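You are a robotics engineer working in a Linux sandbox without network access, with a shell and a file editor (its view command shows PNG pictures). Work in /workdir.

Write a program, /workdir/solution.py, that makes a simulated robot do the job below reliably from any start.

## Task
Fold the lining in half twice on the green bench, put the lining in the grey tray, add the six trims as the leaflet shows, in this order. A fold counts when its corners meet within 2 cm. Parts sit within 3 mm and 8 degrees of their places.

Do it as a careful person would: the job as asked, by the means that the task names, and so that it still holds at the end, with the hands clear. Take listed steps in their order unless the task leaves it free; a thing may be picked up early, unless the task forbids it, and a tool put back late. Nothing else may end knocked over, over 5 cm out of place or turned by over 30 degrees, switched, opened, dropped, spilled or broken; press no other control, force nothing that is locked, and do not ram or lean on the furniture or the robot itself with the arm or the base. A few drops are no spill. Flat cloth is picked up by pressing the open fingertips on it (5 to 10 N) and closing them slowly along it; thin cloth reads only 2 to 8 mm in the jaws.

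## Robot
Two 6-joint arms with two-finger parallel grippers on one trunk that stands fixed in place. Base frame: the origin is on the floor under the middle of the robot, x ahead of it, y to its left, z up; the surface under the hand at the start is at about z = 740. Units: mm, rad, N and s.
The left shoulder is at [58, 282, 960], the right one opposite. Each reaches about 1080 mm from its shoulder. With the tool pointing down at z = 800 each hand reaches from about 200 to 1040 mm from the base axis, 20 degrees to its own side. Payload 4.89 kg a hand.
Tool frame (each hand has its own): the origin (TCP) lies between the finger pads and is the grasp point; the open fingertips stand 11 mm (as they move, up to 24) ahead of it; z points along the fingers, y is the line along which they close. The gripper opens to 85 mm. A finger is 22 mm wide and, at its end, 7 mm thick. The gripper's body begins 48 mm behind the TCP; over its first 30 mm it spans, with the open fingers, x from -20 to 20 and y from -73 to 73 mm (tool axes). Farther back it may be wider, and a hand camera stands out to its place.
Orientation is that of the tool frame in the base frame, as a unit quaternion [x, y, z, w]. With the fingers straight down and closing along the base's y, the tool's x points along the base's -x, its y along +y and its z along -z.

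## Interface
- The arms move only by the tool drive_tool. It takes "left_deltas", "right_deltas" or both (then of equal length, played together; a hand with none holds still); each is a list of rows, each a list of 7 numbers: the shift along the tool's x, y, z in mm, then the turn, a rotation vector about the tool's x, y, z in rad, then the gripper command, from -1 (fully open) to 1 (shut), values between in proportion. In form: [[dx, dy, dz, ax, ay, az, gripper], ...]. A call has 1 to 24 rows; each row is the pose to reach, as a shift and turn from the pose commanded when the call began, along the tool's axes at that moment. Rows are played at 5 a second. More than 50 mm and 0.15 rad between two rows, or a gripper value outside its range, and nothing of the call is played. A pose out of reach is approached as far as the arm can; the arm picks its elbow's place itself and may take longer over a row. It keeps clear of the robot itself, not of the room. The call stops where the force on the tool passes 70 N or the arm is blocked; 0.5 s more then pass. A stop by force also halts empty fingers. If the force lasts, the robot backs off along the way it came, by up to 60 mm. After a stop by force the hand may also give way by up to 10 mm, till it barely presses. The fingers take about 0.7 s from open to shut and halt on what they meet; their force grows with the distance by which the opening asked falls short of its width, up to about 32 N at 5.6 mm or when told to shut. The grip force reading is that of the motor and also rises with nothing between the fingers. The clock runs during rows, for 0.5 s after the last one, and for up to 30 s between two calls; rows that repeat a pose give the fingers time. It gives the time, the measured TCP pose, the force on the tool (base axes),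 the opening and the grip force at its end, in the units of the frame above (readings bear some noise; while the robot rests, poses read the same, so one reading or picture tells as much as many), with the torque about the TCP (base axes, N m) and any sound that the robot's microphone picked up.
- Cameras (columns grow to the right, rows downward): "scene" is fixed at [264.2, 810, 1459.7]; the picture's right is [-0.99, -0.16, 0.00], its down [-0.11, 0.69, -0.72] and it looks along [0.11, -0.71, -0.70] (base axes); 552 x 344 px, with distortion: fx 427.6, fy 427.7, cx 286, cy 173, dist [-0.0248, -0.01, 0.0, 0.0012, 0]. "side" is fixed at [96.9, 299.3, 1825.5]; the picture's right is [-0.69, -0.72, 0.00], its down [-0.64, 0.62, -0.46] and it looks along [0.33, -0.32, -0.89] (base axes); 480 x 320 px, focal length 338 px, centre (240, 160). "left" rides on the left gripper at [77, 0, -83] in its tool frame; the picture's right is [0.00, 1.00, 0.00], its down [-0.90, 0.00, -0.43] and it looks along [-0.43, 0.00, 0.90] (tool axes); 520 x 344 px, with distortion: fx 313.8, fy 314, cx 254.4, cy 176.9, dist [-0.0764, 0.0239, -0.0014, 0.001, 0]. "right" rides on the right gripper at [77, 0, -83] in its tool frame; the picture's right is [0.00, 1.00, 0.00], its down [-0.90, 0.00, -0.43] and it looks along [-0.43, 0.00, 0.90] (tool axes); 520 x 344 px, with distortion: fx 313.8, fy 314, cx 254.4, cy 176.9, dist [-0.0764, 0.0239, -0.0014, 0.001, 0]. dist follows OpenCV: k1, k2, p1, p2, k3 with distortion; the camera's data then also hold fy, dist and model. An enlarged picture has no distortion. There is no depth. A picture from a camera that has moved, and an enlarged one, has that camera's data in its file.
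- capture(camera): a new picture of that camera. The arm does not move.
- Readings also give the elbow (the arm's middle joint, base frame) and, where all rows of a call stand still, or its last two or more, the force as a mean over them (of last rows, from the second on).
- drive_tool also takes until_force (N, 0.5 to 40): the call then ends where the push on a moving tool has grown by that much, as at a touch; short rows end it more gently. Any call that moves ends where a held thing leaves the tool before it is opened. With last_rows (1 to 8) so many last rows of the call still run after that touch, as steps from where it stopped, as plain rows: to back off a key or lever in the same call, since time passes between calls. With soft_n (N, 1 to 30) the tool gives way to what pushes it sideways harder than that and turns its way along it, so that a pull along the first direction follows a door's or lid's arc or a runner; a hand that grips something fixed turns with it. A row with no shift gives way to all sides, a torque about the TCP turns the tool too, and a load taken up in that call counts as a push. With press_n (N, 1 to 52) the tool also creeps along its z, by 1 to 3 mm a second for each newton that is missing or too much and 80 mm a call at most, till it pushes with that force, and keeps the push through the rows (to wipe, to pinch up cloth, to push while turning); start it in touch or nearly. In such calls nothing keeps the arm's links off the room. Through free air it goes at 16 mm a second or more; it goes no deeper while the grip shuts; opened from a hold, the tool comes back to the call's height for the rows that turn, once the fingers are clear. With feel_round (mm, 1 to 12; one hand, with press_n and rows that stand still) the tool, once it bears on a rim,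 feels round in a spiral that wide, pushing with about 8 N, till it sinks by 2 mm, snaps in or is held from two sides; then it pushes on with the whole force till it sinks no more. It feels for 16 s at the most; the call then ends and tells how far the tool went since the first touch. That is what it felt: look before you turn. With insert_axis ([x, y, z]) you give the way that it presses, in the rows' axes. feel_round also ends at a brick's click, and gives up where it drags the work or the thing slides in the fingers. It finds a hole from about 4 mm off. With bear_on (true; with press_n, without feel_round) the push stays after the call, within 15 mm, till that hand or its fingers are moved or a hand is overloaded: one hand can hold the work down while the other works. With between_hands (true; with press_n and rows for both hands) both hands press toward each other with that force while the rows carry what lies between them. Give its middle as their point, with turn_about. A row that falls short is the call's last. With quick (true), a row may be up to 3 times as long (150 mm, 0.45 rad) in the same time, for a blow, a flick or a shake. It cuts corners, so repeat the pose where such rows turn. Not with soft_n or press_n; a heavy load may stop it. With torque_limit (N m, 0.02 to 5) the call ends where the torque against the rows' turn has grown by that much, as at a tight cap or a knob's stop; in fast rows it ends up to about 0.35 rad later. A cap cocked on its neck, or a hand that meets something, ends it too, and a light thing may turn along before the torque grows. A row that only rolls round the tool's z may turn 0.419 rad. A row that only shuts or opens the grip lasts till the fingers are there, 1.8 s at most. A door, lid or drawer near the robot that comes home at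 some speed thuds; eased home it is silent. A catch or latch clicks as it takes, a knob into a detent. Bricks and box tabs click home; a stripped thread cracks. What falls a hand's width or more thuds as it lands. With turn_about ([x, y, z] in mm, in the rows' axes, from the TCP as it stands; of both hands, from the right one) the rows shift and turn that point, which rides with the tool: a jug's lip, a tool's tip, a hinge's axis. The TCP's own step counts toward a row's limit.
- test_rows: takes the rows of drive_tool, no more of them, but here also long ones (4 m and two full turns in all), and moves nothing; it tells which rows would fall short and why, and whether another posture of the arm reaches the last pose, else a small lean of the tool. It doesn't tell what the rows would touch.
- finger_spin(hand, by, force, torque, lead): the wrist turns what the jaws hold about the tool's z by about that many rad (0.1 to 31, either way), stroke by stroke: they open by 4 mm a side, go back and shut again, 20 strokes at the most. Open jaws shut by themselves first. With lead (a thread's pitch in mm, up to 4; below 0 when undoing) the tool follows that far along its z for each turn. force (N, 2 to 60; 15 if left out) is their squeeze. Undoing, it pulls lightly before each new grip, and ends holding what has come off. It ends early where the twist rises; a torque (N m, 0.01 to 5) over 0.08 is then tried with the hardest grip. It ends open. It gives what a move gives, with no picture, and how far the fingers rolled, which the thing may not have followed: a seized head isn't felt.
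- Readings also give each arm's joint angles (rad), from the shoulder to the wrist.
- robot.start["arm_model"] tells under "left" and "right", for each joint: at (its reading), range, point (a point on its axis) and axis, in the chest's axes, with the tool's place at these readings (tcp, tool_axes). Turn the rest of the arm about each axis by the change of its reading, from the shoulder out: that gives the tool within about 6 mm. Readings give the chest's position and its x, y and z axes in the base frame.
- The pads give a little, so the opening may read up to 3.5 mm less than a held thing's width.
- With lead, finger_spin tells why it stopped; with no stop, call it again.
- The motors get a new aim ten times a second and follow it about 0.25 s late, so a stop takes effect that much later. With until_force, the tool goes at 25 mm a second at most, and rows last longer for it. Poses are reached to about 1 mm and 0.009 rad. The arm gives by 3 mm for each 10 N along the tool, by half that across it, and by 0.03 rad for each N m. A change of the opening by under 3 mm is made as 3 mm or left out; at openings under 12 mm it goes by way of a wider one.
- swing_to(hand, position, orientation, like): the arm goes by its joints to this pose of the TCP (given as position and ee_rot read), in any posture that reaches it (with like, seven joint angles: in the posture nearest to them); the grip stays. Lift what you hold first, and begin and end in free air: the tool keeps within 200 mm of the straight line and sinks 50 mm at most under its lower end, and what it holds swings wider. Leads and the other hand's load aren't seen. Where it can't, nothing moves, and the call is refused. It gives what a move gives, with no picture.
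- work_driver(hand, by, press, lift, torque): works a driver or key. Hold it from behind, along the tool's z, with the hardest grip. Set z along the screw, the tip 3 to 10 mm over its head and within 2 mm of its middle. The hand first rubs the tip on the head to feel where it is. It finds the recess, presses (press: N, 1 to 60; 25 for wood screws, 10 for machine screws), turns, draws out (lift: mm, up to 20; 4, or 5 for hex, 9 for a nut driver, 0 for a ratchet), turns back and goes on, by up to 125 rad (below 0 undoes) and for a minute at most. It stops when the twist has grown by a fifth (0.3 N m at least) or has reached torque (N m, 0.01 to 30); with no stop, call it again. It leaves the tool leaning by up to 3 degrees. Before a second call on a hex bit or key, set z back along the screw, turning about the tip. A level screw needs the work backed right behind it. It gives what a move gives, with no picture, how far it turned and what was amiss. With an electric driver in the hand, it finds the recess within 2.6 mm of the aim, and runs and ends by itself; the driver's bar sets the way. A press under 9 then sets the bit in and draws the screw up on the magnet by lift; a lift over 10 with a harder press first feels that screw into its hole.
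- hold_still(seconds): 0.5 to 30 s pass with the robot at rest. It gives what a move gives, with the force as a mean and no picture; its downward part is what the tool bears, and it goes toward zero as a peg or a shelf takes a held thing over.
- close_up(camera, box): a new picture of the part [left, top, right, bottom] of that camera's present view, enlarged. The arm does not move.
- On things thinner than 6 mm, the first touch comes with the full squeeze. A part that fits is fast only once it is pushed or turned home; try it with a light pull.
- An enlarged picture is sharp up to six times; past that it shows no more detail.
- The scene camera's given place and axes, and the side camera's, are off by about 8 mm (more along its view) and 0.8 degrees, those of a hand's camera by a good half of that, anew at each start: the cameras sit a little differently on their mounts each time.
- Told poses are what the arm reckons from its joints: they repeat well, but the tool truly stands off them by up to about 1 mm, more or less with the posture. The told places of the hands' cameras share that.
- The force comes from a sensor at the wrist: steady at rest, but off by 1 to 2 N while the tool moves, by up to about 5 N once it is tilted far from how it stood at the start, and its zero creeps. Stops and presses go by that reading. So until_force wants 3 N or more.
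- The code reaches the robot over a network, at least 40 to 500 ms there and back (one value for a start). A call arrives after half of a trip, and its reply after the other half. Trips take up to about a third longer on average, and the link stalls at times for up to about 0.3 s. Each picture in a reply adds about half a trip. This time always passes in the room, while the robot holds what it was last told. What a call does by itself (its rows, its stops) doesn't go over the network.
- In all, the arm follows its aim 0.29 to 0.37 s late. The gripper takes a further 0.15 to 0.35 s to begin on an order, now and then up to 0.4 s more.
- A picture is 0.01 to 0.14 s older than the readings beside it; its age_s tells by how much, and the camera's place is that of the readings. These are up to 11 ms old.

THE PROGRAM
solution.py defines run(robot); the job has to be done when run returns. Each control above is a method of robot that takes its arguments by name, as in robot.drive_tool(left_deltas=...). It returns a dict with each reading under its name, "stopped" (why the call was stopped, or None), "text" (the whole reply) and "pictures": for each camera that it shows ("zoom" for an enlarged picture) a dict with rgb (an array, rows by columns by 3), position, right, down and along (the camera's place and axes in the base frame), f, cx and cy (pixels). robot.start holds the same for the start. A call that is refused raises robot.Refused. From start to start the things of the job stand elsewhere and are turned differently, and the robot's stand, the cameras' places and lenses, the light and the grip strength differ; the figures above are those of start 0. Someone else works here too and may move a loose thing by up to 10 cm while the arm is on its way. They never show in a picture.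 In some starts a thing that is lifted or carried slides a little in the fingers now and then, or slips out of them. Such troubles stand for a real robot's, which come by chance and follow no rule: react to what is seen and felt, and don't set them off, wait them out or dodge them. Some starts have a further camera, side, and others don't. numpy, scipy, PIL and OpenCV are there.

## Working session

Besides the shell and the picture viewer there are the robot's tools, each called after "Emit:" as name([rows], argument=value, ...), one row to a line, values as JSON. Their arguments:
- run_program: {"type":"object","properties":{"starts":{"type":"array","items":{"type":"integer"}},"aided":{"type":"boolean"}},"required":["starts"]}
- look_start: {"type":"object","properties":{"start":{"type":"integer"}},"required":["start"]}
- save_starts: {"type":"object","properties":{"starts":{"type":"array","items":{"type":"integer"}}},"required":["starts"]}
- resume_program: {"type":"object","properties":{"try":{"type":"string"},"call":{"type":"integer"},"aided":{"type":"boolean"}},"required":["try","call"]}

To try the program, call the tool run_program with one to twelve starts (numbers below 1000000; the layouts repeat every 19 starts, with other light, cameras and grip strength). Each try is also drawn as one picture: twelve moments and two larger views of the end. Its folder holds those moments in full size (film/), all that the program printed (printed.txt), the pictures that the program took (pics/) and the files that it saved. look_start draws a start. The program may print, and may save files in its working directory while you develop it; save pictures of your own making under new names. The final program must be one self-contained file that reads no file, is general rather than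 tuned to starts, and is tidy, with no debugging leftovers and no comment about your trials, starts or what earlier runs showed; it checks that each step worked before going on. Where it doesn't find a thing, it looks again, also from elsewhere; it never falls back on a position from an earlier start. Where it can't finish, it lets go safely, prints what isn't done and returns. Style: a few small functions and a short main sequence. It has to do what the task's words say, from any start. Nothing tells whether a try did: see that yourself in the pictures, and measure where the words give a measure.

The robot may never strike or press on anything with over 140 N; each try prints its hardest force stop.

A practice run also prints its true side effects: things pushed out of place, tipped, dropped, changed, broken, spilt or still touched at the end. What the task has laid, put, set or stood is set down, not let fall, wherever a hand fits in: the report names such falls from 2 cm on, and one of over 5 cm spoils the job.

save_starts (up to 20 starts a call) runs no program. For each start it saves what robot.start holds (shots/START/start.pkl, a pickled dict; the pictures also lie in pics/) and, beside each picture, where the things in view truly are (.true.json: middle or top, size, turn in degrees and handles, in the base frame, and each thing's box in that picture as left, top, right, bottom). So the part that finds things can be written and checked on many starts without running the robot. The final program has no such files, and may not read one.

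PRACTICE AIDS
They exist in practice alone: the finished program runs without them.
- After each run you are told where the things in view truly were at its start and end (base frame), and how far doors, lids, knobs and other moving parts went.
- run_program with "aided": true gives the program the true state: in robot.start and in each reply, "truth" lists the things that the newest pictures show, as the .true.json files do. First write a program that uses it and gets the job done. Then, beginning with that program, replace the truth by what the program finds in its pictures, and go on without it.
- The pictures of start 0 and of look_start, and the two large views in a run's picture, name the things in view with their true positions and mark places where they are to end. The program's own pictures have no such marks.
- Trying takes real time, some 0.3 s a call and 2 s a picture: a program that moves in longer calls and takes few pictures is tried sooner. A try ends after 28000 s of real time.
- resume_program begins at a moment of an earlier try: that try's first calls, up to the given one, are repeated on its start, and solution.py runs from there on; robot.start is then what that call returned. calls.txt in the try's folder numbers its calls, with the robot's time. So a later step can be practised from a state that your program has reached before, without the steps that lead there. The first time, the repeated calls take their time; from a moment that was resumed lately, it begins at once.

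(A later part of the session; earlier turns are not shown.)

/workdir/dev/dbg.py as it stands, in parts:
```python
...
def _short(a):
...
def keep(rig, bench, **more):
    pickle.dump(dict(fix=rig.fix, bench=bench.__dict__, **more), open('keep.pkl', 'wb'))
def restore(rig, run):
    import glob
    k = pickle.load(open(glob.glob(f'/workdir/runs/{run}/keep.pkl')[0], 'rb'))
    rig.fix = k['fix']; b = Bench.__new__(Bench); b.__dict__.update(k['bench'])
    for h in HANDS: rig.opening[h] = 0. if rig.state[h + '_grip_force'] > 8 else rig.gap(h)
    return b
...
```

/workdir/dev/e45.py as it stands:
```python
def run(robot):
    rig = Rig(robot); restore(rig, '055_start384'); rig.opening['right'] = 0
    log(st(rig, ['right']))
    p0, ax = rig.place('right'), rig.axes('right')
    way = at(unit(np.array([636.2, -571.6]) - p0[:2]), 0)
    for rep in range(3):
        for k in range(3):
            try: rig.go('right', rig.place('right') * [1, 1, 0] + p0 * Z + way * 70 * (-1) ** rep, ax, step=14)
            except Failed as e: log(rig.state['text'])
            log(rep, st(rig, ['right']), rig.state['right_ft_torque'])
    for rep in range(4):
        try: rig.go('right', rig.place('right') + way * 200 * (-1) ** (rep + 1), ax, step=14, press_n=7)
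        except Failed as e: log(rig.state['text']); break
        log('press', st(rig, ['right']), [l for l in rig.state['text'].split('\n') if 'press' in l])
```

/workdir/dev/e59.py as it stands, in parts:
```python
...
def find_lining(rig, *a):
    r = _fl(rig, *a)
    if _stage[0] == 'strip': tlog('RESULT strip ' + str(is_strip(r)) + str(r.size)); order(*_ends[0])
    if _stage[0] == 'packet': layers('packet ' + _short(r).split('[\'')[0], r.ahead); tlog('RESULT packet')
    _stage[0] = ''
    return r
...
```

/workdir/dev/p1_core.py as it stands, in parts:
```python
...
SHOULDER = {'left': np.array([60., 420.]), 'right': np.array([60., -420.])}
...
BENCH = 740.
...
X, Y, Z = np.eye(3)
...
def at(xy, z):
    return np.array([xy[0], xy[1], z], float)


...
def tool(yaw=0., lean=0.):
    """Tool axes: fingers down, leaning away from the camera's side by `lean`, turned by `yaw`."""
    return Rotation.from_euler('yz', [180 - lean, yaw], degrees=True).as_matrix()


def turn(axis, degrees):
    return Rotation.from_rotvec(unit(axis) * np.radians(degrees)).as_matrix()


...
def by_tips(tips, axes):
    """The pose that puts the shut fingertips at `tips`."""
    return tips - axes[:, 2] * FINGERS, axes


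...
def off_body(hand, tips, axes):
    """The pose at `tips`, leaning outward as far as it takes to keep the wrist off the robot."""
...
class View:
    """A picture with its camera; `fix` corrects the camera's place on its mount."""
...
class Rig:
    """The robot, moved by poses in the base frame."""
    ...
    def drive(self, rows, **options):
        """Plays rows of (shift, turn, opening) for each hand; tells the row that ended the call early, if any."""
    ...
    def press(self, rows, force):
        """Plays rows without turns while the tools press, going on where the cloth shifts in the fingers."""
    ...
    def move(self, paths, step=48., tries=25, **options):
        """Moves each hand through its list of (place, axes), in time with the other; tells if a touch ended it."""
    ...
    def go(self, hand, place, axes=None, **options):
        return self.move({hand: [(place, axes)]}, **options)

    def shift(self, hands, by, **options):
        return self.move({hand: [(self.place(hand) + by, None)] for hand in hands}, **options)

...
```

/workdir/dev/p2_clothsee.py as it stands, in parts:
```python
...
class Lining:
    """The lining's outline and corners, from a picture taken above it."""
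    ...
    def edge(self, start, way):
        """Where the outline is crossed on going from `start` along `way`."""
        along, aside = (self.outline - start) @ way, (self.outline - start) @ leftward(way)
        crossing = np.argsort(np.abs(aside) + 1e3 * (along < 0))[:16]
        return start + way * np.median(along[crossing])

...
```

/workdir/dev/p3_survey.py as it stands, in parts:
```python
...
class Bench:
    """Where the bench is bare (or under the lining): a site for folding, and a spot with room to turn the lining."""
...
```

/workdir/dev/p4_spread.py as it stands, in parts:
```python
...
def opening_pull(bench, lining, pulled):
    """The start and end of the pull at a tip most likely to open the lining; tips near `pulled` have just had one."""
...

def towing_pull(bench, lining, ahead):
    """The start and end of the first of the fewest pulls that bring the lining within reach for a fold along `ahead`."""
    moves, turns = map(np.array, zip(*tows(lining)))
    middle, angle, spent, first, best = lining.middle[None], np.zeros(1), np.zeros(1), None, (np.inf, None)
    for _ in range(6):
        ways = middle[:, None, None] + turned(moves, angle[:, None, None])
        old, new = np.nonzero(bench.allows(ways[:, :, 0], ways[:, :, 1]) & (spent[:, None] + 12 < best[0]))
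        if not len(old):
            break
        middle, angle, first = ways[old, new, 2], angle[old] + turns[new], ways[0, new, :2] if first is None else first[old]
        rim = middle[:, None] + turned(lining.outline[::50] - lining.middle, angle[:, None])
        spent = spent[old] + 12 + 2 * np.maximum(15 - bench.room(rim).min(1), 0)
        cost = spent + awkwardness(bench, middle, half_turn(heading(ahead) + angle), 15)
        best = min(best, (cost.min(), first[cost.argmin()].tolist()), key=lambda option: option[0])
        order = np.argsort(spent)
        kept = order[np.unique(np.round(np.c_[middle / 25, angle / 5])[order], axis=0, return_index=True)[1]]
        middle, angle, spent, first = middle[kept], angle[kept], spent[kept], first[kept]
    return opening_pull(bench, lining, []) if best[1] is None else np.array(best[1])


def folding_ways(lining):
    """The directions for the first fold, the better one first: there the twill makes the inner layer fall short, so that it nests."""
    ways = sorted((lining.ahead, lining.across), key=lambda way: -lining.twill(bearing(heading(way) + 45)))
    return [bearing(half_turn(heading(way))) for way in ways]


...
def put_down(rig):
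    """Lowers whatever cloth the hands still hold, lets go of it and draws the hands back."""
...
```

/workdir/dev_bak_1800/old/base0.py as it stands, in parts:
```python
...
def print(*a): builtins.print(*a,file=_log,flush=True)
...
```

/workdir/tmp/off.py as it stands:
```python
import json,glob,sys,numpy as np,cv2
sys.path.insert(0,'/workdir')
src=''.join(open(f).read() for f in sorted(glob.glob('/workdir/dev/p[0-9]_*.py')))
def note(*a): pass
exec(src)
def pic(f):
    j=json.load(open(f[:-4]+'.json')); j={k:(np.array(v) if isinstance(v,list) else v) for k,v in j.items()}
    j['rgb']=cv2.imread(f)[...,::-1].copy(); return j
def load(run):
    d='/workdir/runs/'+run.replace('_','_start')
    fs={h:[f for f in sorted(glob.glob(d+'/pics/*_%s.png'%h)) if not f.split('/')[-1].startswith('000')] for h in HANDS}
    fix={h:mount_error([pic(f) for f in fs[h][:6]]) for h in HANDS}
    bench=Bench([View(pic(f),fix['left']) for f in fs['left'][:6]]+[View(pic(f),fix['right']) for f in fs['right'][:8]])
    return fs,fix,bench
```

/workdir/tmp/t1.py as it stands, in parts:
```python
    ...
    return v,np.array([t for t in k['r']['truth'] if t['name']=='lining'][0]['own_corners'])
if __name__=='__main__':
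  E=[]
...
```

View /workdir/tmp/a.png

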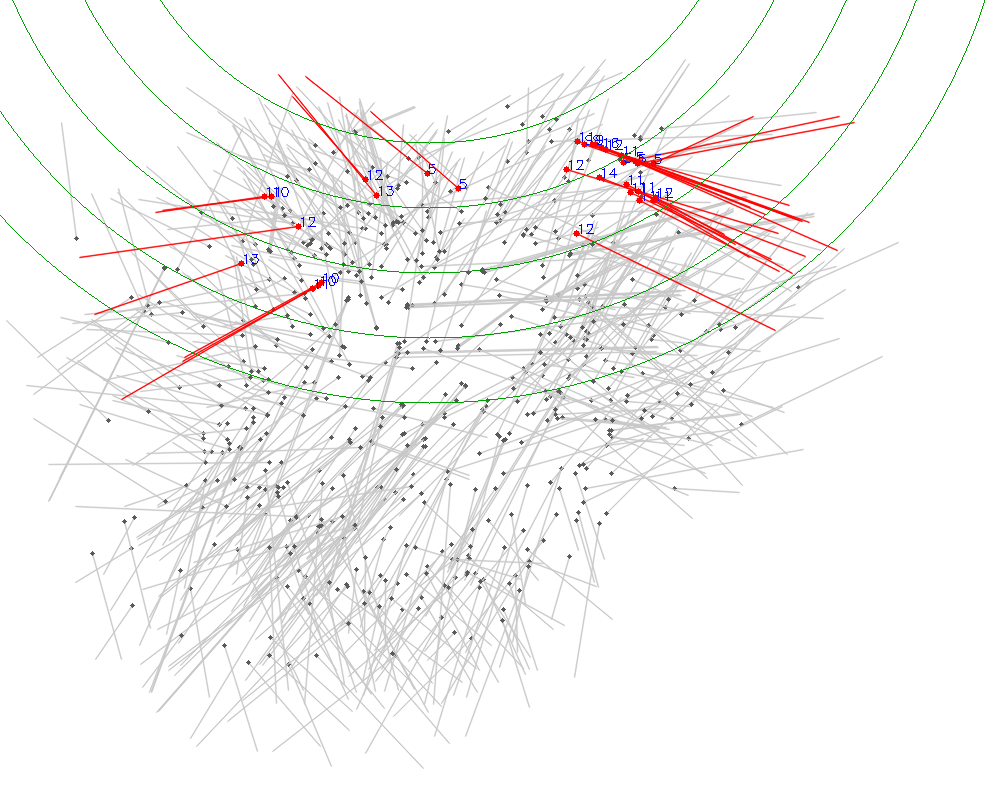

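```bash
cd /workdir; cat > tmp/o2.py <<'E'
exec(open('/workdir/tmp/off.py').read())
import pickle,os
for run in sys.argv[1:]:
    fs,fix,bench=load(run); os.makedirs('/workdir/keeps/'+run,exist_ok=True)
    pickle.dump(dict(fix=fix,bench=bench.__dict__),open('/workdir/keeps/%s/keep.pkl'%run,'wb'))
E
python3 tmp/o2.py 088_701; sed -i "s#glob.glob(f'/workdir/runs/{run}/keep.pkl')\[0\]#(glob.glob(f'/workdir/runs/{run}/keep.pkl') + glob.glob(f'/workdir/keeps/{run}/keep.pkl'))[0]#" dev/dbg.py; sed -n 1,58p dev/dbg.py; grep -n capture runs/088_start701/calls.txt | sed -n 26,32p
```

```text
import pickle, time, functools, os
np.set_printoptions(precision=1, suppress=True, linewidth=200)
_log = open('log.txt', 'a'); _t0 = time.time(); _n = [0]; _calls = [0]; _rig = [None]
def log(*a): print(*a, file=_log, flush=True)
def truth(name, state=None):
    return [t for t in (state or _last[0]).get('truth') or [] if t['name'] == name]
_last = [{}]; CAP = [420]
def st(rig, hands=HANDS):
    return ' '.join(f"{h[0]}{rig.place(h)} F{rig.force(h)} g{rig.gap(h)}/{rig.state[h + '_grip_force']}" for h in hands)
class _Robot:
    def __init__(s, r): s._r = r; s.start = _last[0] = r.start; s.Refused = r.Refused
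    def __getattr__(s, k):
        def f(**kw):
            _calls[0] += 1
            if _calls[0] > CAP[0]: raise SystemExit('calls')
            r = getattr(s._r, k)(**kw)
            if r.get('truth'): _last[0] = r
            if k in ('capture', 'close_up'):
                _n[0] += 1
                cam = kw['camera']
                pickle.dump({'r': r, 'fix': _rig[0].fix.get(cam) if _rig[0] else None, 'hand': cam}, open(f's{_n[0]:03d}_{cam[0]}.pkl', 'wb'))
                cv2.imwrite(f's{_n[0]:03d}_{cam[0]}.png', next(iter(r['pictures'].values()))['rgb'][:, :, ::-1])
            elif k != 'test_rows':
                extra = [l for l in r['text'].split('\n') if not any(w in l for w in ('_position', '_ee_rot', '_force', '_torque', '_gap', 'joint', 'elbow', 'chest', 'clock', 'mean force', 'stops so far', 'hardest press'))]
                extra = [l[:260] for l in extra + [l for l in r['text'].split('\n') if 'short' in l or 'reach' in l or 'other arm' in l] if 'stopped in' not in l]
                if r.get('stopped') or extra: log(f"    !call {_calls[0]} {k} {[(a, b) for a, b in kw.items() if 'deltas' not in a]} stopped={str(r.get('stopped'))[:75]} {extra}")
            return r
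        return f
_init = Rig.__init__
def _rinit(s, robot):
    _init(s, _Robot(robot)); _rig[0] = s
Rig.__init__ = _rinit
def _short(a):
    if isinstance(a, (Rig, Bench)): return ''
    if isinstance(a, Corner): return f'C{a.place} d{a.doubt:.1f}'
    if isinstance(a, Lining):
        t = truth('lining')
        return f"L area {a.area / 9.6e4:.2f} c{a.centre} size{a.size} fill {a.fill:.3f} rot {heading(a.ahead):.0f} {[_short(c) for c in a.corners()[:4]]}" + (f" TRUE {[[int(x) for x in c] for c in t[0]['own_corners']]} open {t[0]['lies_open']}" if t else '')
    if isinstance(a, dict): return str({k: _short(v) for k, v in a.items()})
    if isinstance(a, (tuple, list)): return '(' + ' '.join(_short(v) for v in a) + ')'
    if isinstance(a, np.ndarray) and a.size > 6: return ''
    if isinstance(a, float): return f'{a:.1f}'
    if hasattr(a, '__dict__'): return type(a).__name__ + str({k: _short(v) for k, v in a.__dict__.items() if isinstance(v, (float, int, str, np.ndarray)) and np.size(v) < 7})
    return str(a)
def trace(*names, state=()):
    for name in names + tuple(state):
        def wrap(f, name=name):
            def g(*a, **k):
                c = _calls[0]
                try: r = f(*a, **k)
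                except Failed as e: log(f'{name} FAILED {e}'); raise
                rig = _rig[0]
                log(f"[{c}-{_calls[0]} s{_n[0]} t{rig.state['clock']:.0f} r{time.time() - _t0:.0f}] {name} {' '.join(_short(x) for x in a)} {_short(k) if k else ''} -> {_short(r) if r is not None else ''}", st(rig) if name in state else '')
                return r
            return g
        if name in globals(): globals()[name] = wrap(globals()[name])
132:132 215.8 s capture
140:140 229.4 s capture
148:148 242.9 s capture
157:157 264.3 s capture
166:166 285.4 s capture
175:175 307.0 s capture
184:184 328.6 s capture
```

```bash
cd /workdir; cat > dev/e63.py <<'E'
def slide2(rig, start, end, span, step, force=7):
    axes = max((off_body('right', at(xy, BENCH), tool())[1] for xy in (start, (start + end) / 2, end)), key=lambda a: a[2, 2])
    rig.opening['right'] = 0
    rig.move({'right': [by_tips(at(start, BENCH + height), axes) for height in (160, 40)]})
    stops = np.linspace(start, end, 2 + int(np.linalg.norm(end - start) / span))
    for a, b in zip(stops, stops[1:]):
        rig.go('right', *by_tips(at(a, BENCH + 4 + 8 * abs(axes[2, 0])), axes), step=10)
        shares = [0] * 3 + [*np.linspace(0, 1, 2 + int(np.linalg.norm(b - a) / step))]
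        shifts = [at((b - a) * share, 0) for share in shares] + [at(b - a, 40)]
        rig.press({'right': [[*shift @ axes, 0, 0, 0, 0] for shift in shifts]}, force)
        log(st(rig, ['right']), [l for l in rig.state['text'].split('\n') if 'hardest' in l])
    rig.shift(['right'], 40 * Z)
def run(robot):
    rig = Rig(robot); bench = restore(rig, '088_701')
    L = find_lining(rig, np.array([417., -218.])); log(_short(L))
    for span, step in ((60, 13), (200, 26), (200, 13)):
        a = L.edge(L.middle + [-45, 0], -Y[:2]) + [0, 22]; log('TRY', span, step, a)
        try: slide2(rig, a, a + [0, -165], span, step)
        except Failed: log('FAILED'); put_down(rig)
        L = find_lining(rig, L.middle + [0, -130]); log(_short(L))
        a = L.edge(L.middle + [-45, 0], Y[:2]) + [0, -22]; log('BACK', a)
        try: slide2(rig, a, np.array([a[0], -90]), span, step)
        except Failed: log('FAILED'); put_down(rig)
        L = find_lining(rig, L.middle + [0, 130]); log(_short(L))
E
dev/mk e63
```

```text
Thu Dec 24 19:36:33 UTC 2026
checked 1613 lines DUPLICATES {'run'}
```

Emit:
resume_program(try="088_start701", call=157, aided=true)

```text
start 701: the program ran to its end; ended at 373 s after 71 calls; force stops 5, the hardest at 70 N; side effects: none; picture: runs/089_start701/film.png
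truly, at the start (base frame, mm): lining middle [485.0, -383.0, 756.0], its own corners [[445.0, -404.0, 741.0], [433.0, -383.0, 754.0], [452.0, -308.0, 743.0], [557.0, -458.0, 741.0]], 26% lying open; green bench top [620.0, 125.0, 740.0], turned 90.0 degrees; grey tray top [360.0, 170.0, 746.0], turned -90.0 degrees; small webbing roll middle [543.0, 357.0, 761.0], turned -89.0 degrees; small thread cone middle [447.0, 481.0, 784.0], turned -148.0 degrees; zip tape roll middle [425.0, 341.0, 764.0], turned -79.0 degrees; wound bobbin middle [363.0, 428.0, 755.0], turned -89.0 degrees; wound bobbin middle [364.0, 363.0, 755.0], turned -89.0 degrees; strap buckle middle [275.0, 368.0, 758.0], turned 126.0 degrees; tray leaflet middle [692.0, -66.0, 873.0], turned -90.0 degrees; trims board middle [417.0, 389.0, 747.0], turned -89.0 degrees; grey tray middle [420.0, 170.0, 774.0], turned -90.0 degrees; roll of pouch cloth middle [854.0, -400.0, 782.0], turned -180.0 degrees
truly, at the end (base frame, mm): lining middle [390.0, -226.0, 741.0], its own corners [[256.0, -400.0, 741.0], [287.0, -155.0, 741.0], [526.0, -48.0, 741.0], [562.0, -360.0, 741.0]], 96% lying open; green bench top [620.0, 125.0, 740.0], turned 90.0 degrees; grey tray top [360.0, 170.0, 746.0], turned -90.0 degrees; small webbing roll middle [543.0, 357.0, 761.0], turned -89.0 degrees; small thread cone middle [447.0, 481.0, 784.0], turned -148.0 degrees; zip tape roll middle [425.0, 341.0, 764.0], turned -79.0 degrees; wound bobbin middle [363.0, 428.0, 755.0], turned -89.0 degrees; wound bobbin middle [364.0, 363.0, 755.0], turned -89.0 degrees; strap buckle middle [275.0, 368.0, 758.0], turned 126.0 degrees; trims board middle [417.0, 389.0, 747.0], turned -89.0 degrees; grey tray middle [420.0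, 170.0, 774.0], turned -90.0 degrees; tray leaflet middle [692.0, -66.0, 873.0], turned -90.0 degrees
```

```bash
cd /workdir; sed -E "s/size.*TRUE//" runs/089_start701/log.txt | cut -c1-200
```

```text
L area 1.00 c[ 421.7 -220.7]  [[292, -396, 741], [314, -151, 741], [546, -35, 741], [597, -344, 741]] open 0.96
TRY 60 13 [ 371.8 -365.3]
r[ 371.8 -420.   799.6] F[-0.6  0.1 -0.2] g0.0/30.2 ['stops so far: 2, the hardest at 70 N']
    !call 8 drive_tool [('press_n', 7)] stopped=stopped in row 7 (right hand): the force on the tool passed its limit at 70 []
FAILED
L area 1.00 c[ 416.9 -236. ]  [[286, -411, 741], [308, -166, 741], [541, -49, 741], [593, -357, 741]] open 0.97
BACK [ 367.2 -103. ]
r[367.9 -90.6 798. ] F[-0.5 -0.2 -0.4] g0.0/30.6 ['stops so far: 3, the hardest at 70 N']
L area 1.00 c[ 415.8 -228.3]  [[284, -402, 741], [308, -157, 741], [544, -44, 741], [589, -354, 741]] open 0.96
TRY 200 26 [ 367.  -373.6]
    !call 31 drive_tool [('press_n', 7)] stopped=stopped in row 10 (right hand): the force on the tool passed its limit at 7 []
FAILED
L area 1.00 c[ 404.6 -287.3]  [[282, -467, 741], [294, -221, 741], [523, -96, 741], [585, -404, 741]] open 0.96
BACK [ 355.  -154.3]
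r[355.  -90.2 798.4] F[-0.4 -0.3 -0.6] g0.0/30.5 ['stops so far: 4, the hardest at 70 N']
L area 1.00 c[ 398.1 -233.8]  [[265, -407, 741], [291, -162, 741], [527, -50, 741], [570, -361, 741]] open 0.97
TRY 200 13 [ 349.1 -378.4]
    !call 51 drive_tool [('press_n', 7)] stopped=stopped in row 10 (right hand): the force on the tool passed its limit at 7 []
FAILED
L area 1.00 c[ 395.1 -244.3]  [[262, -418, 741], [288, -172, 741], [523, -60, 741], [569, -370, 741]] open 0.97
BACK [ 345.6 -110.8]
r[345.4 -90.2 797.9] F[ 0.  -0.6 -0.7] g0.0/28.2 ['stops so far: 5, the hardest at 70 N']
L area 1.00 c[ 393.  -229.4]  [[256, -400, 741], [287, -155, 741], [526, -48, 741], [562, -360, 741]] open 0.96
```

```bash
cd /workdir; cat > dev/e63.py <<'E'
def slide2(rig, start, end, yaw=0, force=7, opening=0, trail=0, steps=False):
    axes = turn(X, trail) @ tool(yaw)
    rig.opening['right'] = opening
    rig.move({'right': [by_tips(at(start, BENCH + height), axes) for height in (160, 40)]})
    rig.go('right', *by_tips(at(start, BENCH + 4 + 8 * abs(np.sin(np.radians(trail)))), axes), step=10)
    if steps:
        rig.press({'right': [[0] * 6 + [opening]] * 6}, force); log(st(rig, ['right']))
        for k in range(12):
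            rig.drive({'right': [[*at((end - start) / 12, 0) @ axes, 0, 0, 0, opening]]}); log(st(rig, ['right']), rig.state['right_ft_torque'], rig.state['right_joint angles'])
        rig.shift(['right'], 60 * Z); return
    shares = [0] * 3 + [*np.linspace(0, 1, 2 + int(np.linalg.norm(end - start) / 13))]
    shifts = [at((end - start) * share, 0) for share in shares] + [at(end - start, 40)]
    rig.press({'right': [[*shift @ axes, 0, 0, 0, opening] for shift in shifts]}, force)
    rig.shift(['right'], 40 * Z)
def run(robot):
    rig = Rig(robot); bench = restore(rig, '088_701')
    L = find_lining(rig, np.array([417., -218.])); log(_short(L))
    for kw in (dict(steps=True), dict(force=4), dict(yaw=90), dict(opening=25), dict(trail=12), dict(trail=-12)):
        a = L.edge(L.middle + [-40, 0], -Y[:2]) + [0, 22]; log('TRY', kw, a)
        try: slide2(rig, a, a + [0, -165], **kw)
        except Failed: log('FAILED'); put_down(rig)
        L = find_lining(rig, L.middle + [0, -100]); log(_short(L))
        a = L.edge(L.middle + [10, 0], Y[:2]) + [0, -22]
        if a[1] < -130:
            try: slide2(rig, a, np.array([420, -80]))
            except Failed: log('FAILED'); put_down(rig)
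            L = find_lining(rig, L.middle + [0, 130]); log(_short(L))
E
dev/mk e63
```

```text
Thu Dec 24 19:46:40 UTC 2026
checked 1616 lines DUPLICATES {'run'}
```

Emit:
resume_program(try="088_start701", call=157, aided=true)

```text
start 701: the program ran to its end; ended at 415 s after 98 calls; force stops 5, the hardest at 70 N; side effects: none; picture: runs/090_start701/film.png
truly, at the start (base frame, mm): lining middle [485.0, -383.0, 756.0], its own corners [[445.0, -404.0, 741.0], [433.0, -383.0, 754.0], [452.0, -308.0, 743.0], [557.0, -458.0, 741.0]], 26% lying open; green bench top [620.0, 125.0, 740.0], turned 90.0 degrees; grey tray top [360.0, 170.0, 746.0], turned -90.0 degrees; small webbing roll middle [543.0, 357.0, 761.0], turned -89.0 degrees; small thread cone middle [447.0, 481.0, 784.0], turned -148.0 degrees; zip tape roll middle [425.0, 341.0, 764.0], turned -79.0 degrees; wound bobbin middle [363.0, 428.0, 755.0], turned -89.0 degrees; wound bobbin middle [364.0, 363.0, 755.0], turned -89.0 degrees; strap buckle middle [275.0, 368.0, 758.0], turned 126.0 degrees; tray leaflet middle [692.0, -66.0, 873.0], turned -90.0 degrees; trims board middle [417.0, 389.0, 747.0], turned -89.0 degrees; grey tray middle [420.0, 170.0, 774.0], turned -90.0 degrees; roll of pouch cloth middle [854.0, -400.0, 782.0], turned -180.0 degrees
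truly, at the end (base frame, mm): lining middle [407.0, -230.0, 741.0], its own corners [[290.0, -415.0, 741.0], [298.0, -170.0, 741.0], [524.0, -39.0, 741.0], [591.0, -347.0, 741.0]], 97% lying open; green bench top [620.0, 125.0, 740.0], turned 90.0 degrees; grey tray top [360.0, 170.0, 746.0], turned -90.0 degrees; small webbing roll middle [543.0, 357.0, 761.0], turned -89.0 degrees; small thread cone middle [447.0, 481.0, 784.0], turned -148.0 degrees; zip tape roll middle [425.0, 341.0, 764.0], turned -79.0 degrees; wound bobbin middle [363.0, 428.0, 755.0], turned -89.0 degrees; wound bobbin middle [364.0, 363.0, 755.0], turned -89.0 degrees; strap buckle middle [275.0, 368.0, 758.0], turned 126.0 degrees; trims board middle [417.0, 389.0, 747.0], turned -89.0 degrees; grey tray middle [420.0, 170.0, 774.0], turned -90.0 degrees; tray leaflet middle [692.0, -66.0, 873.0], turned -90.0 degrees
```

```bash
cd /workdir; sed -E "s/size.*TRUE.*//" runs/090_start701/log.txt | cut -c1-200
```

```text
L area 1.00 c[ 421.8 -220.6] 
TRY {'steps': True} [ 376.9 -363.8]
r[ 377.5 -364.1  765.5] F[ 0.2 -0.3  0.2] g0.0/31.3
r[ 377.5 -377.8  765.5] F[0.4 0.7 0.8] g0.0/31.0 [-0.11, 0.0, 0.0] [-0.298, 0.161, 0.0, 2.663, 2.826, 1.571, -0.298]
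r[ 376.8 -391.2  766. ] F[-0.1  0.3  1.4] g0.0/30.9 [-0.05, -0.03, 0.01] [-0.346, 0.154, 0.0, 2.669, 2.822, 1.571, -0.346]
r[ 378.1 -405.4  764.9] F[ 1.9 -1.4  7.3] g0.0/30.6 [0.02, -0.22, -0.01] [-0.391, 0.159, 0.0, 2.669, 2.827, 1.569, -0.391]
r[ 377.4 -419.1  763.8] F[0.2 0.6 0.1] g0.0/30.8 [-0.1, 0.02, -0.01] [-0.435, 0.162, 0.0, 2.67, 2.831, 1.569, -0.435]
r[ 377.2 -432.9  764.1] F[-0.7  0.4  0.2] g0.0/30.6 [-0.03, -0.02, 0.01] [-0.478, 0.162, 0.0, 2.67, 2.833, 1.569, -0.478]
r[ 377.6 -446.7  763.8] F[ 0.  -0.1  0.3] g0.0/30.6 [0.0, 0.01, 0.0] [-0.518, 0.164, 0.0, 2.667, 2.831, 1.569, -0.518]
r[ 377.8 -460.7  764.1] F[-0.3  0.1  0.4] g0.0/30.6 [-0.04, -0.05, 0.01] [-0.56, 0.166, 0.0, 2.663, 2.829, 1.569, -0.56]
r[ 377.5 -474.4  764.2] F[ 0.  -0.2 -0.2] g0.0/30.6 [0.04, 0.03, 0.0] [-0.6, 0.168, 0.0, 2.658, 2.826, 1.569, -0.6]
r[ 377.7 -488.3  764.1] F[-0.3  0.1  0. ] g0.0/30.8 [-0.03, -0.04, 0.0] [-0.639, 0.173, 0.0, 2.651, 2.822, 1.569, -0.639]
r[ 377.2 -501.7  764. ] F[-0.2 -0.2 -0.1] g0.0/30.9 [0.01, -0.03, 0.01] [-0.675, 0.18, 0.0, 2.642, 2.822, 1.569, -0.675]
r[ 377.1 -515.8  764.3] F[-0.4  0.2  0. ] g0.0/30.3 [-0.04, -0.05, -0.01] [-0.71, 0.185, 0.0, 2.632, 2.817, 1.569, -0.71]
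r[ 377.7 -529.2  764.2] F[-0.1 -0.2 -0.2] g0.0/30.6 [0.01, -0.01, 0.0] [-0.744, 0.192, 0.0, 2.62, 2.812, 1.569, -0.744]
L area 1.00 c[ 417.2 -236.5] 
TRY {'force': 4} [ 372.6 -381.9]
    !call 29 drive_tool [('press_n', 4)] stopped=stopped in row 13 (right hand): the force on the tool passed its limit at 7 []
FAILED
L area 1.00 c[ 410.3 -271.1] 
TRY {'yaw': 90} [ 365.7 -419.5]
    !call 38 drive_tool [('press_n', 7)] stopped=stopped in row 12 (right hand): the force on the tool passed its limit at 7 []
FAILED
L area 1.00 c[ 404.5 -297.2] 
L area 1.00 c[ 413.1 -231.7] 
TRY {'opening': 25} [ 368.7 -380.2]
    !call 58 drive_tool [('press_n', 7)] stopped=stopped in row 12 (right hand): the force on the tool passed its limit at 7 []
FAILED
L area 1.00 c[ 405.2 -259.8] 
TRY {'trail': 12} [ 360.6 -410.4]
    !call 66 drive_tool [('press_n', 7)] stopped=stopped in row 12 (right hand): the force on the tool passed its limit at 7 []
FAILED
L area 1.00 c[ 404.3 -263.8] 
TRY {'trail': -12} [ 359.5 -414.2]
    !call 78 drive_tool [('press_n', 7)] stopped=stopped in row 13 (right hand): the force on the tool passed its limit at 7 []
FAILED
L area 1.00 c[ 400.9 -282.1] 
L area 1.00 c[ 410.1 -233.2] 
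```

```bash
cd /workdir; python3 - <<'E'
import glob,re,numpy as np
R=[]
for f in sorted(glob.glob('runs/08[0-7]_start*/log.txt')):
    t=open(f).read(); prev=False
    for m in re.finditer(r'(opening|towing)_pull  L area ([\d.]+)[^\n]*?-> \[\[([^\]]*)\]\n \[([^\]]*)\]\] \n(.*?)(?=find_lining|opening_pull|towing_pull|RESULT)',t,re.S):
        s,e=np.array(m.group(3).split(),float),np.array(m.group(4).split(),float)
        bad='FAILED' in m.group(5)
        if not prev: R.append((*s,*e,bad,m.group(1)=='towing'))
        prev=bad
R=np.array(R); S=np.array([60,-420])
r0=np.linalg.norm(R[:,:2]-S,axis=1); r1=np.linalg.norm(R[:,2:4]-S,axis=1); L=np.linalg.norm(R[:,2:4]-R[:,:2],axis=1)
for tow in (0,1):
  for a,b in ((0,270),(270,330),(330,400),(400,999)):
    print('tow',tow,'r',a,b,[f"{int(R[k,4].sum())}/{k.sum()}" for l0,l1 in ((0,45),(45,70),(70,100),(100,140),(140,250)) for k in [(R[:,5]==tow)&(r0>=a)&(r0<b)&(L>=l0)&(L<l1)]])
for r,a,b,l in zip(R[R[:,4]==1],r0[R[:,4]==1],r1[R[:,4]==1],L[R[:,4]==1]): print(int(r[5]),round(a),round(b),round(l),end=' | ')
n=[len(re.findall(r'_pull  L',open(f).read())) for f in sorted(glob.glob('runs/08[2-7]_start*/log.txt'))]; print(np.bincount(n))
E
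```

```text
tow 0 r 0 270 ['0/1', '0/10', '0/0', '0/0', '0/0']
tow 0 r 270 330 ['0/0', '0/19', '1/22', '0/1', '0/0']
tow 0 r 330 400 ['0/0', '0/28', '0/18', '0/2', '0/18']
tow 0 r 400 999 ['0/0', '0/61', '0/35', '0/9', '0/58']
tow 1 r 0 270 ['0/0', '0/3', '0/0', '0/0', '0/2']
tow 1 r 270 330 ['0/2', '0/7', '2/8', '2/13', '5/13']
tow 1 r 330 400 ['0/2', '0/4', '0/13', '3/25', '1/16']
tow 1 r 400 999 ['0/10', '0/12', '0/61', '0/87', '0/56']
1 339 476 170 | 1 293 229 120 | 1 291 418 170 | 1 315 365 85 | 1 367 455 120 | 1 320 393 85 | 1 340 448 120 | 1 274 407 170 | 1 273 220 120 | 1 304 390 170 | 1 372 461 120 | 1 278 416 170 | 0 286 230 90 | 1 330 432 170 | [ 1  0  0  0  0  0  0  4  5 12 14  4  9  6  2  1  2  0  0  0  0  0  0  0
  0  0  1]
```

```bash
cd /workdir; cat > tmp/o3.py <<'E'
exec(open('/workdir/tmp/off.py').read())
import pickle,re,inspect,time
from multiprocessing import Pool
code=src[src.index('def towing_pull'):src.index('def folding_ways')].replace('return opening_pull(bench, lining, []) if best[1] is None else np.array(best[1])','return best[0]')
exec(code)
old=Bench.allows
def job(d):
    t=open(d+'/log.txt').read(); m=re.search(r's(\d+) t\d+ r\d+\] towing_pull',t)
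    if not m: return None
    k=pickle.load(open(d+'/keep.pkl','rb')); b=Bench.__new__(Bench); b.__dict__.update(k['bench'])
    p=pickle.load(open(d+'/s%03d_r.pkl'%int(m.group(1)),'rb')); L=Lining(View(p['r']['pictures']['right'],p['fix'])); w=folding_ways(L)[0]
    out=[]
    for lim in (0,400):
        Bench.allows=lambda s,a,e: old(s,a,e)&((np.linalg.norm(a-SHOULDER['right'],axis=-1)>lim)|(np.linalg.norm(e-a,axis=-1)<71))
        out.append(round(float(towing_pull(b,L,w))))
    return int(d.split('start')[1])%19,*out
if __name__=='__main__':
    with Pool(8) as P: print(sorted(r for r in P.map(job,sorted(glob.glob('/workdir/runs/08[467]_start*'))) if r))
E
time python3 tmp/o3.py
```

```text
[(0, 61, 81), (0, 78, 125), (1, 53, 55), (1, 60, 72), (2, 48, 65), (2, 58, 65), (3, 60, 60), (4, 70, 102), (5, 56, 69), (5, 110, 131), (6, 80, 95), (6, 89, 89), (7, 73, 81), (7, 88, 102), (8, 60, 60), (8, 72, 72), (9, 55, 84), (9, 60, 79), (10, 48, 54), (10, 52, 56), (11, 75, 109), (11, 84, 101), (12, 60, 60), (12, 60, 71), (12, 66, 73), (12, 73, 84), (13, 36, 36), (13, 48, 48), (14, 58, 72), (14, 127, 180), (15, 59, 61), (15, 68, 99), (16, 48, 48), (16, 54, 60), (17, 52, 94), (18, 44, 44)]
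real	1m28.245s
user	2m35.916s
sys	0m13.375s
```

```bash
cd /workdir; grep -l "open_tuck" -r dev dev_bak* | head; f=$(grep -l "def open_tuck" -r dev dev_bak* runs/06*/solution.py runs/07*/solution.py | tail -1); echo $f; grep -A22 "def open_tuck" $f; f=$(grep -l "veer" runs/0[67]*/solution.py | tail -1); echo $f; grep -n "veer" $f | cut -c1-220; cat tmp/cl.py | head -20
```

```text
dev/e52.py
dev/e44.py
dev/old/p4_v2.py
dev/old/p4_v1.py
dev_bak_1800/e52.py
dev_bak_1800/e44.py
dev_bak_1800/old/p4_v2.py
dev_bak_1800/old/p4_v1.py
runs/064_start486/solution.py
def open_tuck(rig, bench, lining):
    """Lifts the fold of the largest tucked corner, so that the corner falls open; tells whether there was one."""
    square = [lining.middle + (a * lining.ahead * lining.size[0] + b * lining.across * lining.size[1]) / 2
              for a in (1, -1) for b in (1, -1)]
    inward = max((lining.outline[np.argmin(np.linalg.norm(lining.outline - tip, axis=1))] - tip for tip in square),
                 key=np.linalg.norm)
    depth, inward = np.linalg.norm(inward), unit(inward)
    xy = min(square, key=lambda tip: tip @ inward) + inward * (depth + 20)
    if depth < 25 or lining.area < 0.7 * SIDE ** 2 or not bench.reached(xy, 50):
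        return False
    drape(rig, xy, inward, [(xy + inward * 10, 40), (xy + inward * (depth / 2 + 20), depth + 60),
                            (xy + inward * (depth + 45), depth / 2 + 10), (xy + inward * (depth + 35), 14)])
    return True


def unfold(rig, bench):
    """Lets the lining hang from its far edge, so that all its folds fall open, and lays it on the bench again."""
    lining = find_lining(rig, bench.site)
    xy = lining.edge(lining.centre, X[:2]) - 25 * X[:2]
    drape(rig, xy, X[:2], [(xy, 370)] + [(bench.spot + [x, 0], height) for x, height in ((-120, 360), (-60, 270), (150, 14))])


def spread_out(rig, bench):
runs/075_start503/solution.py
715:V = dict(pace=13, veer=28, depth=25., tip=-4, away=(-75, 0, 50), glide=[(215, 148, 0), (135, 118, 3), (40, 32, 10), (0, 8, 10)], speed=20, tuck=999, lift=(53, -58, 132), swing=32, tilt=60, azimuth=-100, ll=6, over=-1
727:        return [off_body(hand, at(crease + [x, SIGN[hand] * (half - INSET) + V['veer'] * x / 215], BENCH + height),
import re,glob,sys,numpy as np,ast
def arr(l,pre=''): return np.array(ast.literal_eval(re.search(pre+r'(\[\[.*?\]\])',l).group(1)),float)
def vec(s): return np.array([float(x) for x in s.replace(',',' ').split()])
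def f2(v): return '('+','.join(str(int(round(x))) for x in v)+')'
for f in sorted(glob.glob(f'runs/{sys.argv[1]}_*/log.txt')):
    L=open(f).read().split('\n'); last=lambda key:[l for l in L if key in l][-1]
    acts=''.join('o' if '] opening_pull' in l else 't' if '] towing_pull' in l else 'X' if 'its limit' in l else 'F' if '] first_fold' in l else 'r' if '] raise_end' in l else 'S' if '] second_fold' in l else 'T' if '] put_in_tray' in l else '!' if 'FAILED' in l else '' for l in L)
    var=[l for l in L if l.startswith('VARIANT')]
    print(f[14:-8],re.sub("[{}':]",'',var[0].split(' ',2)[2]) if var else '',acts,'t',re.findall(r' t(\d+) r',' '.join(L))[-1],end=' ')
    try:
        ol=last('ORDER'); o=ast.literal_eval(re.search(r'\[.*\]',ol)[0]); print('h',ol.split()[-1],end=' ')
        s=last('RESULT strip'); c=arr(s)[o]
        print(re.search(r'strip (\w)',s)[1],'L',f2((c[2]-c[3])[:2]),'R',f2((c[1]-c[0])[:2]),end=' ')
        cl=last('NOTE corner'); c2=arr(cl,'TRUE ')[o]; d=c2[2]-c2[3]
        print('up',f2([d@v for v in ([.84,-.05,.54],[.2,-.9,-.4],[.51,.4,-.76])]),end=' ')
        h=[vec(a) for a in re.findall(r'array\(\[(.*?)\]\)',last('NOTE held'))]; tl=last('NOTE tail'); ins=vec(re.findall(r'\[([-\d. ]+)\]',tl.split('TRUE')[0])[1])
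        print('ins',f2(ins),'true',*[f2(-a[[0,2]]) for a in h],end=' ')
        for tag in ('packet','tray'):
            l=last('LAY '+tag); m=re.search(r'size\[(.*?)\] fill \S+ rot (\S+) +(\(.*= \d+)',l); print('|',f2(vec(m[1])),'r'+m[2],m[3],end=' ')
            if tag=='packet': print('g',re.search(r' g([\d.]+)',[l for l in L if '] pinch' in l][-1])[1],end=' ')
```

```bash
cd /workdir; python3 - <<'E'
import re,glob,ast,numpy as np
rows=[]
for f in sorted(glob.glob('runs/0[67]*_start*/log.txt')):
    t=open(f).read(); src=open(f.replace('log.txt','solution.py')).read()
    o=re.search(r'ORDER (\[.*?\])',t); s=re.search(r'RESULT strip True.*?(\[\[.*?\]\])',t)
    if not(o and s): continue
    o=ast.literal_eval(o[1]); c=np.array(ast.literal_eval(s[1]))[o]
    v=re.search(r"'veer': (-?\d+)",t) or re.search(r'V = dict\(.*?veer=(-?\d+)',src)
    p=re.search(r'LAY packet.*?(\(\S+\) \(\S+\) \(\S+\) = \d+)',t)
    good=sorted(o[:2]) in ([0,1],[2,3])
    rows.append((good,int(v[1]) if v else 0,f[5:8],tuple((c[1]-c[0])[:2]),tuple((c[2]-c[3])[:2]),p[1] if p else ''))
import collections
D=collections.defaultdict(list)
for r in rows: D[r[:2]].append(r)
for k in sorted(D):
    a=np.array([(*r[3],*r[4]) for r in D[k]]); print(k,len(a),'R,L med',np.median(a,0),'sd',a.std(0).round(0))
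    if not k[0]:
        for r in D[k][-7:]: print('     ',r[2],*[str([int(x) for x in q]) for q in r[3:5]],r[5])
E
```

```text
(False, 0) 1 R,L med [3. 6. 4. 3.] sd [0. 0. 0. 0.]
      077 [3, 6] [4, 3] (2,6) (-9,-6) (-1,9) = 19
(True, 0) 19 R,L med [ 4. -5.  5. -6.] sd [3. 3. 2. 3.]
```

```bash
cd /workdir; python3 - <<'E'
import re,glob,ast,numpy as np,collections
rows=[]
for f in sorted(glob.glob('runs/0[67]*_start*/log.txt')):
    t=open(f).read(); src=open(f.replace('log.txt','solution.py')).read()
    fl=re.findall(r'RESULT flat.*?(\[\[.*?\]\])',t); s=re.findall(r'RESULT strip True.*?(\[\[.*?\]\])',t)
    if len(fl)!=1 or len(s)!=1: continue
    F=np.array(ast.literal_eval(fl[0])); c=np.array(ast.literal_eval(s[0]))
    i=np.argsort(c[:,1]); R=sorted(i[:2],key=lambda k:F[k,0]); L=sorted(i[2:],key=lambda k:-F[k,0]); o=R+L; c=c[o]
    v=re.search(r"'veer': (-?\d+)",t) or re.search(r'V = dict\(.*?veer=(-?\d+)',src)
    p=re.search(r'LAY packet.*?(\(\S+\) \(\S+\) \(\S+\) = \d+)',t)
    good=sorted(o[:2]) in ([0,1],[2,3])
    rows.append((good,int(v[1]) if v else 0,f[5:8],tuple((c[1]-c[0])[:2]),tuple((c[2]-c[3])[:2]),p[1] if p else ''))
D=collections.defaultdict(list)
for r in rows: D[r[:2]].append(r)
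for k in sorted(D):
    a=np.array([(*r[3],*r[4]) for r in D[k]]); print(k,len(a),'R,L med',np.median(a,0),'sd',a.std(0).round(0))
    if not k[0] and k[1]:
        for r in D[k][-9:]: print('     ',r[2],*[str([int(x) for x in q]) for q in r[3:5]],r[5])
E
```

```text
(False, 0) 10 R,L med [4. 2. 5. 4.] sd [2. 5. 9. 5.]
(False, 28) 11 R,L med [4. 0. 4. 4.] sd [3. 2. 2. 2.]
      065 [4, 2] [8, 6] 
      065 [5, 5] [3, 4] 
      065 [7, 0] [8, 7] 
      065 [1, -2] [3, 1] 
      065 [8, 1] [6, 4] 
      065 [3, 0] [6, 7] 
      065 [-1, -2] [4, 3] 
      065 [4, 0] [4, 2] 
      065 [1, 5] [5, 3] 
(False, 40) 1 R,L med [ 9.  6. 40. 39.] sd [0. 0. 0. 0.]
      064 [9, 6] [40, 39] 
(True, 0) 21 R,L med [ 4. -4.  5. -5.] sd [8. 4. 2. 5.]
(True, 28) 1 R,L med [ 4. -8.  8. -5.] sd [0. 0. 0. 0.]
(True, 40) 3 R,L med [ 5. -8. 10. -4.] sd [2. 1. 3. 1.]
```

```bash
cd /workdir; for s in 084_start578 084_start586 082_start554 086_start600 083_start567; do echo == $s; grep -E "RESULT strip|ORDER|NOTE corner|NOTE held|NOTE down|LAY packet|LAY tray" runs/$s/log.txt | sed -E 's/L area.*rot//; s/ z \[.*//; s/sides.*//' | cut -c1-170; done; grep -n "def layers" -A14 dev/dbg.py;  grep -n "def note" -A14 dev/dbg.py; grep -n "def order" -A8 dev/dbg.py; cat dev/e62.py | head -30
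```

```text
== 084_start578
RESULT strip True[162.8 324. ] [[508, -383, 741], [510, -374, 741], [506, -59, 741], [511, -70, 742]] 
ORDER [1, 0, 3, 2] heading -17
  NOTE corner [493.5 -63.4 763.1] 1 0 [ 434.6 -131.7  880.7] TRUE [[508, -383, 741], [510, -374, 741], [494, -63, 765], [495, -73, 763]]
  NOTE held [array([-26.1,  -1.5, -12.7]), array([-29. ,  -0.9, -21.7])] l[482.3 -73.7 788.8] F[0.8 1.8 0.1] g1.9/24.4 r[ 430.  -155.4  893.4] F[0.6 2.  0.3] g1.9/26.7
  NOTE down [array([-24.7,  -2.7, -10.2]), array([-29.7,  -2.1, -21.6])] l[ 446.5 -181.8  772.6] F[ 0.1 -2.8  1.4] g1.9/23.4 r[ 333.7 -203.9  777.5] F[1.6 1.6 0.9] g2.2/2
LAY packet  12  (-2,-9) (-18,-17) (-9,-11) = 24
LAY tray  0  (1,6) (-10,1) (2,21) = 23
== 084_start586
RESULT strip True[162.8 321.3] [[509, -385, 741], [508, -377, 741], [504, -64, 741], [511, -72, 741]] 
ORDER [1, 0, 3, 2] heading -21
  NOTE corner [491.5 -68.8 763.8] 1 0 [ 435.5 -135.   881.7] TRUE [[509, -385, 741], [508, -377, 741], [491, -68, 764], [495, -76, 763]]
  NOTE held [array([-29.5,  -2. , -15. ]), array([-30.3,  -0.2, -23.3])] l[480.3 -79.  790.3] F[1.1 0.5 0.5] g2.1/35.7 r[ 430.7 -158.3  894.3] F[0.1 1.8 0.3] g2.1/35.4
  NOTE down [array([-12.8, -14.3, -14. ]), array([-30. ,  -5.4, -24.5])] l[ 450.8 -175.8  772. ] F[0.6 0.3 1.1] g2.1/35.5 r[ 340.7 -195.6  777.6] F[1.4 0.8 0.8] g2.1/36.0
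LAY packet  12  (-1,-5) (-15,-7) (-7,-5) = 17
LAY tray  0  (1,2) (-9,-1) (2,16) = 20
== 082_start554
RESULT strip True[160. 319.] [[524, -120, 741], [529, -120, 741], [534, -437, 741], [529, -432, 741]] 
ORDER [3, 2, 1, 0] heading 39
  NOTE corner [ 515.6 -120.   762.6] 0 0 [ 457.  -180.7  879.5] TRUE [[517, -119, 765], [504, -126, 778], [534, -431, 741], [530, -428, 741]]
  NOTE held [array([-10.9,  -0.7, -22.3]), array([-30.1,  -3.1, -22.4])] l[ 504.2 -129.7  788.6] F[ 2.3 -1.3  0.5] g2.0/37.1 r[ 452.4 -204.4  892.1] F[-0.4 -0.6  0.8] g2.
  NOTE down [array([ -9.8,  -0.4, -20. ]), array([-26.4, -10. , -23.9])] l[ 474.5 -218.7  774.7] F[-7.  -0.5  1.6] g2.0/38.3 r[ 366.9 -230.4  779.5] F[5.4 2.6 5.4] g2.3/3
LAY packet  9  (5,-3) (-30,-13) (-6,-11) = 36
LAY tray  -1  (7,5) (-24,-12) (-2,-6) = 34
== 086_start600
RESULT strip True[160.3 321. ] [[504, -21, 742], [511, -23, 741], [513, -338, 741], [507, -332, 741]] 
ORDER [3, 2, 1, 0] heading 48
  NOTE corner [497.4 -21.5 775. ] 1 15 [435.2 -81.9 880.2] TRUE [[492, -23, 762], [507, -26, 766], [513, -338, 741], [507, -332, 741]]
  NOTE held [array([-37.5,  -1.4, -15.5]), array([-39.2,  -2. , -13.8])] l[484.3 -30.8 800. ] F[-3.   0.9  1.8] g2.0/31.8 r[ 430.8 -105.7  892.8] F[ 0.7  0.9 -0.9] g2.0/3
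  NOTE down [array([-26.3, -25.3,  -7. ]), array([-38. ,  -4.7, -13. ])] l[ 466.3 -192.7  772.9] F[-0.4 -0.2  0.2] g2.0/31.9 r[ 364.2 -190.2  778.1] F[3.2 1.8 1.8] g2.3/3
LAY packet  6  (6,-5) (11,4) (13,7) = 14
LAY tray  2  (5,-2) (11,3) (12,5) = 13
LAY tray1  3  (5,-3) (10,1) (11,4) = 12
LAY tray2  7  (4,-4) (10,1) (12,4) = 12
LAY tray3  5  (5,-3) (10,1) (11,5) = 12
== 083_start567
RESULT strip True[162.  323.9] [[510, -383, 741], [511, -377, 741], [506, -61, 741], [512, -71, 742]] 
ORDER [1, 0, 3, 2] heading -13
  NOTE corner [501.8 -64.9 766.2] 1 0 [ 435.2 -129.7  880.3] TRUE [[510, -383, 741], [511, -377, 741], [503, -63, 768], [504, -73, 765]]
  NOTE held [array([-28.6,  -3.9, -14.1]), array([-29.7,  -1.8, -23.3])] l[488.4 -74.5 791.7] F[ 0.9 -3.7 -2.5] g2.1/39.3 r[ 430.6 -153.4  892.8] F[-0.8  0.8  0.1] g2.1/3
  NOTE down [array([-27.6,  -3.7, -18.1]), array([-24.1,  -0.3, -27.2])] l[ 449.5 -177.   772. ] F[0.1 4.3 2.1] g2.1/38.6 r[ 335.  -203.   776.5] F[0.9 0.7 1. ] g2.1/38.7
LAY packet  14  (-2,-5) (-10,-8) (-9,-7) = 12
LAY tray  -3  (2,6) (-4,3) (-1,15) = 15
118:def layers(tag, ahead=None, hand='left'):
119-    """offsets of L2, L3, L4 from L1 in the frame (ahead, leftward)"""
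120-    rig = _rig[0]
121-    if ahead is None: rig.look(hand); ahead = bearing(heading(rig.axes(hand)[:, 1]) - 90)
122-    if not truth('lining'): return log('LAY', tag, 'unseen')
123-    c = tcorners(); R = np.c_[ahead, leftward(ahead)]
124-    if not _order:
125-        b = int(np.argmin(c[:, 2])); n = sorted([(b + 1) % 4, (b + 3) % 4], key=lambda j: c[j, 2])
126-        _order.extend([b, n[0], (b + 2) % 4, n[1]])
127-    d = (c[_order][:, :2] - c[_order[0], :2]) @ R
128-    log('LAY', tag, *['(%d,%d)' % tuple(np.round(p)) for p in d[1:]], '=', spread(), 'z', (c[_order, 2] - 740).astype(int), 'L1', ((c[_order[0], :2] - rig.tips(hand)[:2]) @ R).astype(int), 'g', rig.gap(hand), 'F', rig.force(hand))
129-def order(flat, ends):
130-    """L1..L4 from the flat lining: near right, far right, far left, near left"""
131-    side = unit(ends['left'] - ends['right']); mid = (ends['left'] + ends['right']) / 2
132-    u, v = (flat[:, :2] - mid) @ -leftward(side), (flat[:, :2] - mid) @ side
87:def note(tag, *a):
88-    rig = _rig[0]
89-    if tag in ('guess', 'grasp', 'again', 'gripped', 'inhand', 'aside', 'seat', 'tray', 'down2', 'felt', 'seated', 'failed'):
90-        return log(f"  [{_calls[0]} s{_n[0]} t{rig.state['clock']:.0f}] {tag}", *[_sight(x) if isinstance(x, Sighting) else round(x, 2) if isinstance(x, float) else ' | '.join(l for l in x.split('\n') if not re.match(r'(left|right|chest|clock)', l))[:400] if isinstance(x, str) else x for x in a])
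91-    if tag in ('free', 'pressed'): log('  NOTE', tag, st(rig))
92-    elif tag == 'stage': layers(a[0])
93-    elif tag == 'leg': log('  NOTE', tag, st(rig, ['right']))
94-    elif tag == 'step':
95-        rig.look('left'); rel(f'{a[0]} ' + st(rig, ['left']))
96-    elif tag == 'spine':
97-        rig.look('left'); rel('spine ' + st(rig, ['left']))
98-    elif tag == 'edge': rel(f'edge {a[0]} ' + st(rig, ['right']))
99-    elif tag == 'hang':
100-        rig.look('left'); log('  NOTE hang', [[int(x) for x in c - rig.tips('left') * [1, 0, 1]] for c in tcorners()])
101-    elif tag in ('held', 'down'):
129:def order(flat, ends):
130-    """L1..L4 from the flat lining: near right, far right, far left, near left"""
131-    side = unit(ends['left'] - ends['right']); mid = (ends['left'] + ends['right']) / 2
132-    u, v = (flat[:, :2] - mid) @ -leftward(side), (flat[:, :2] - mid) @ side
133-    _order[:] = [int(np.argmax(a * u + b * v)) for a, b in ((-1, -1), (1, -1), (1, 1), (-1, 1))]
134-    log('ORDER', _order, 'heading', round(heading(side) - 90))
_run2 = run
def run(robot):
    V.update(variant([dict(depth=61., d=6), dict(depth=61., d=11, tilt=1), dict(depth=75., d=9)], 'e62'))
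    _run2(robot)
```

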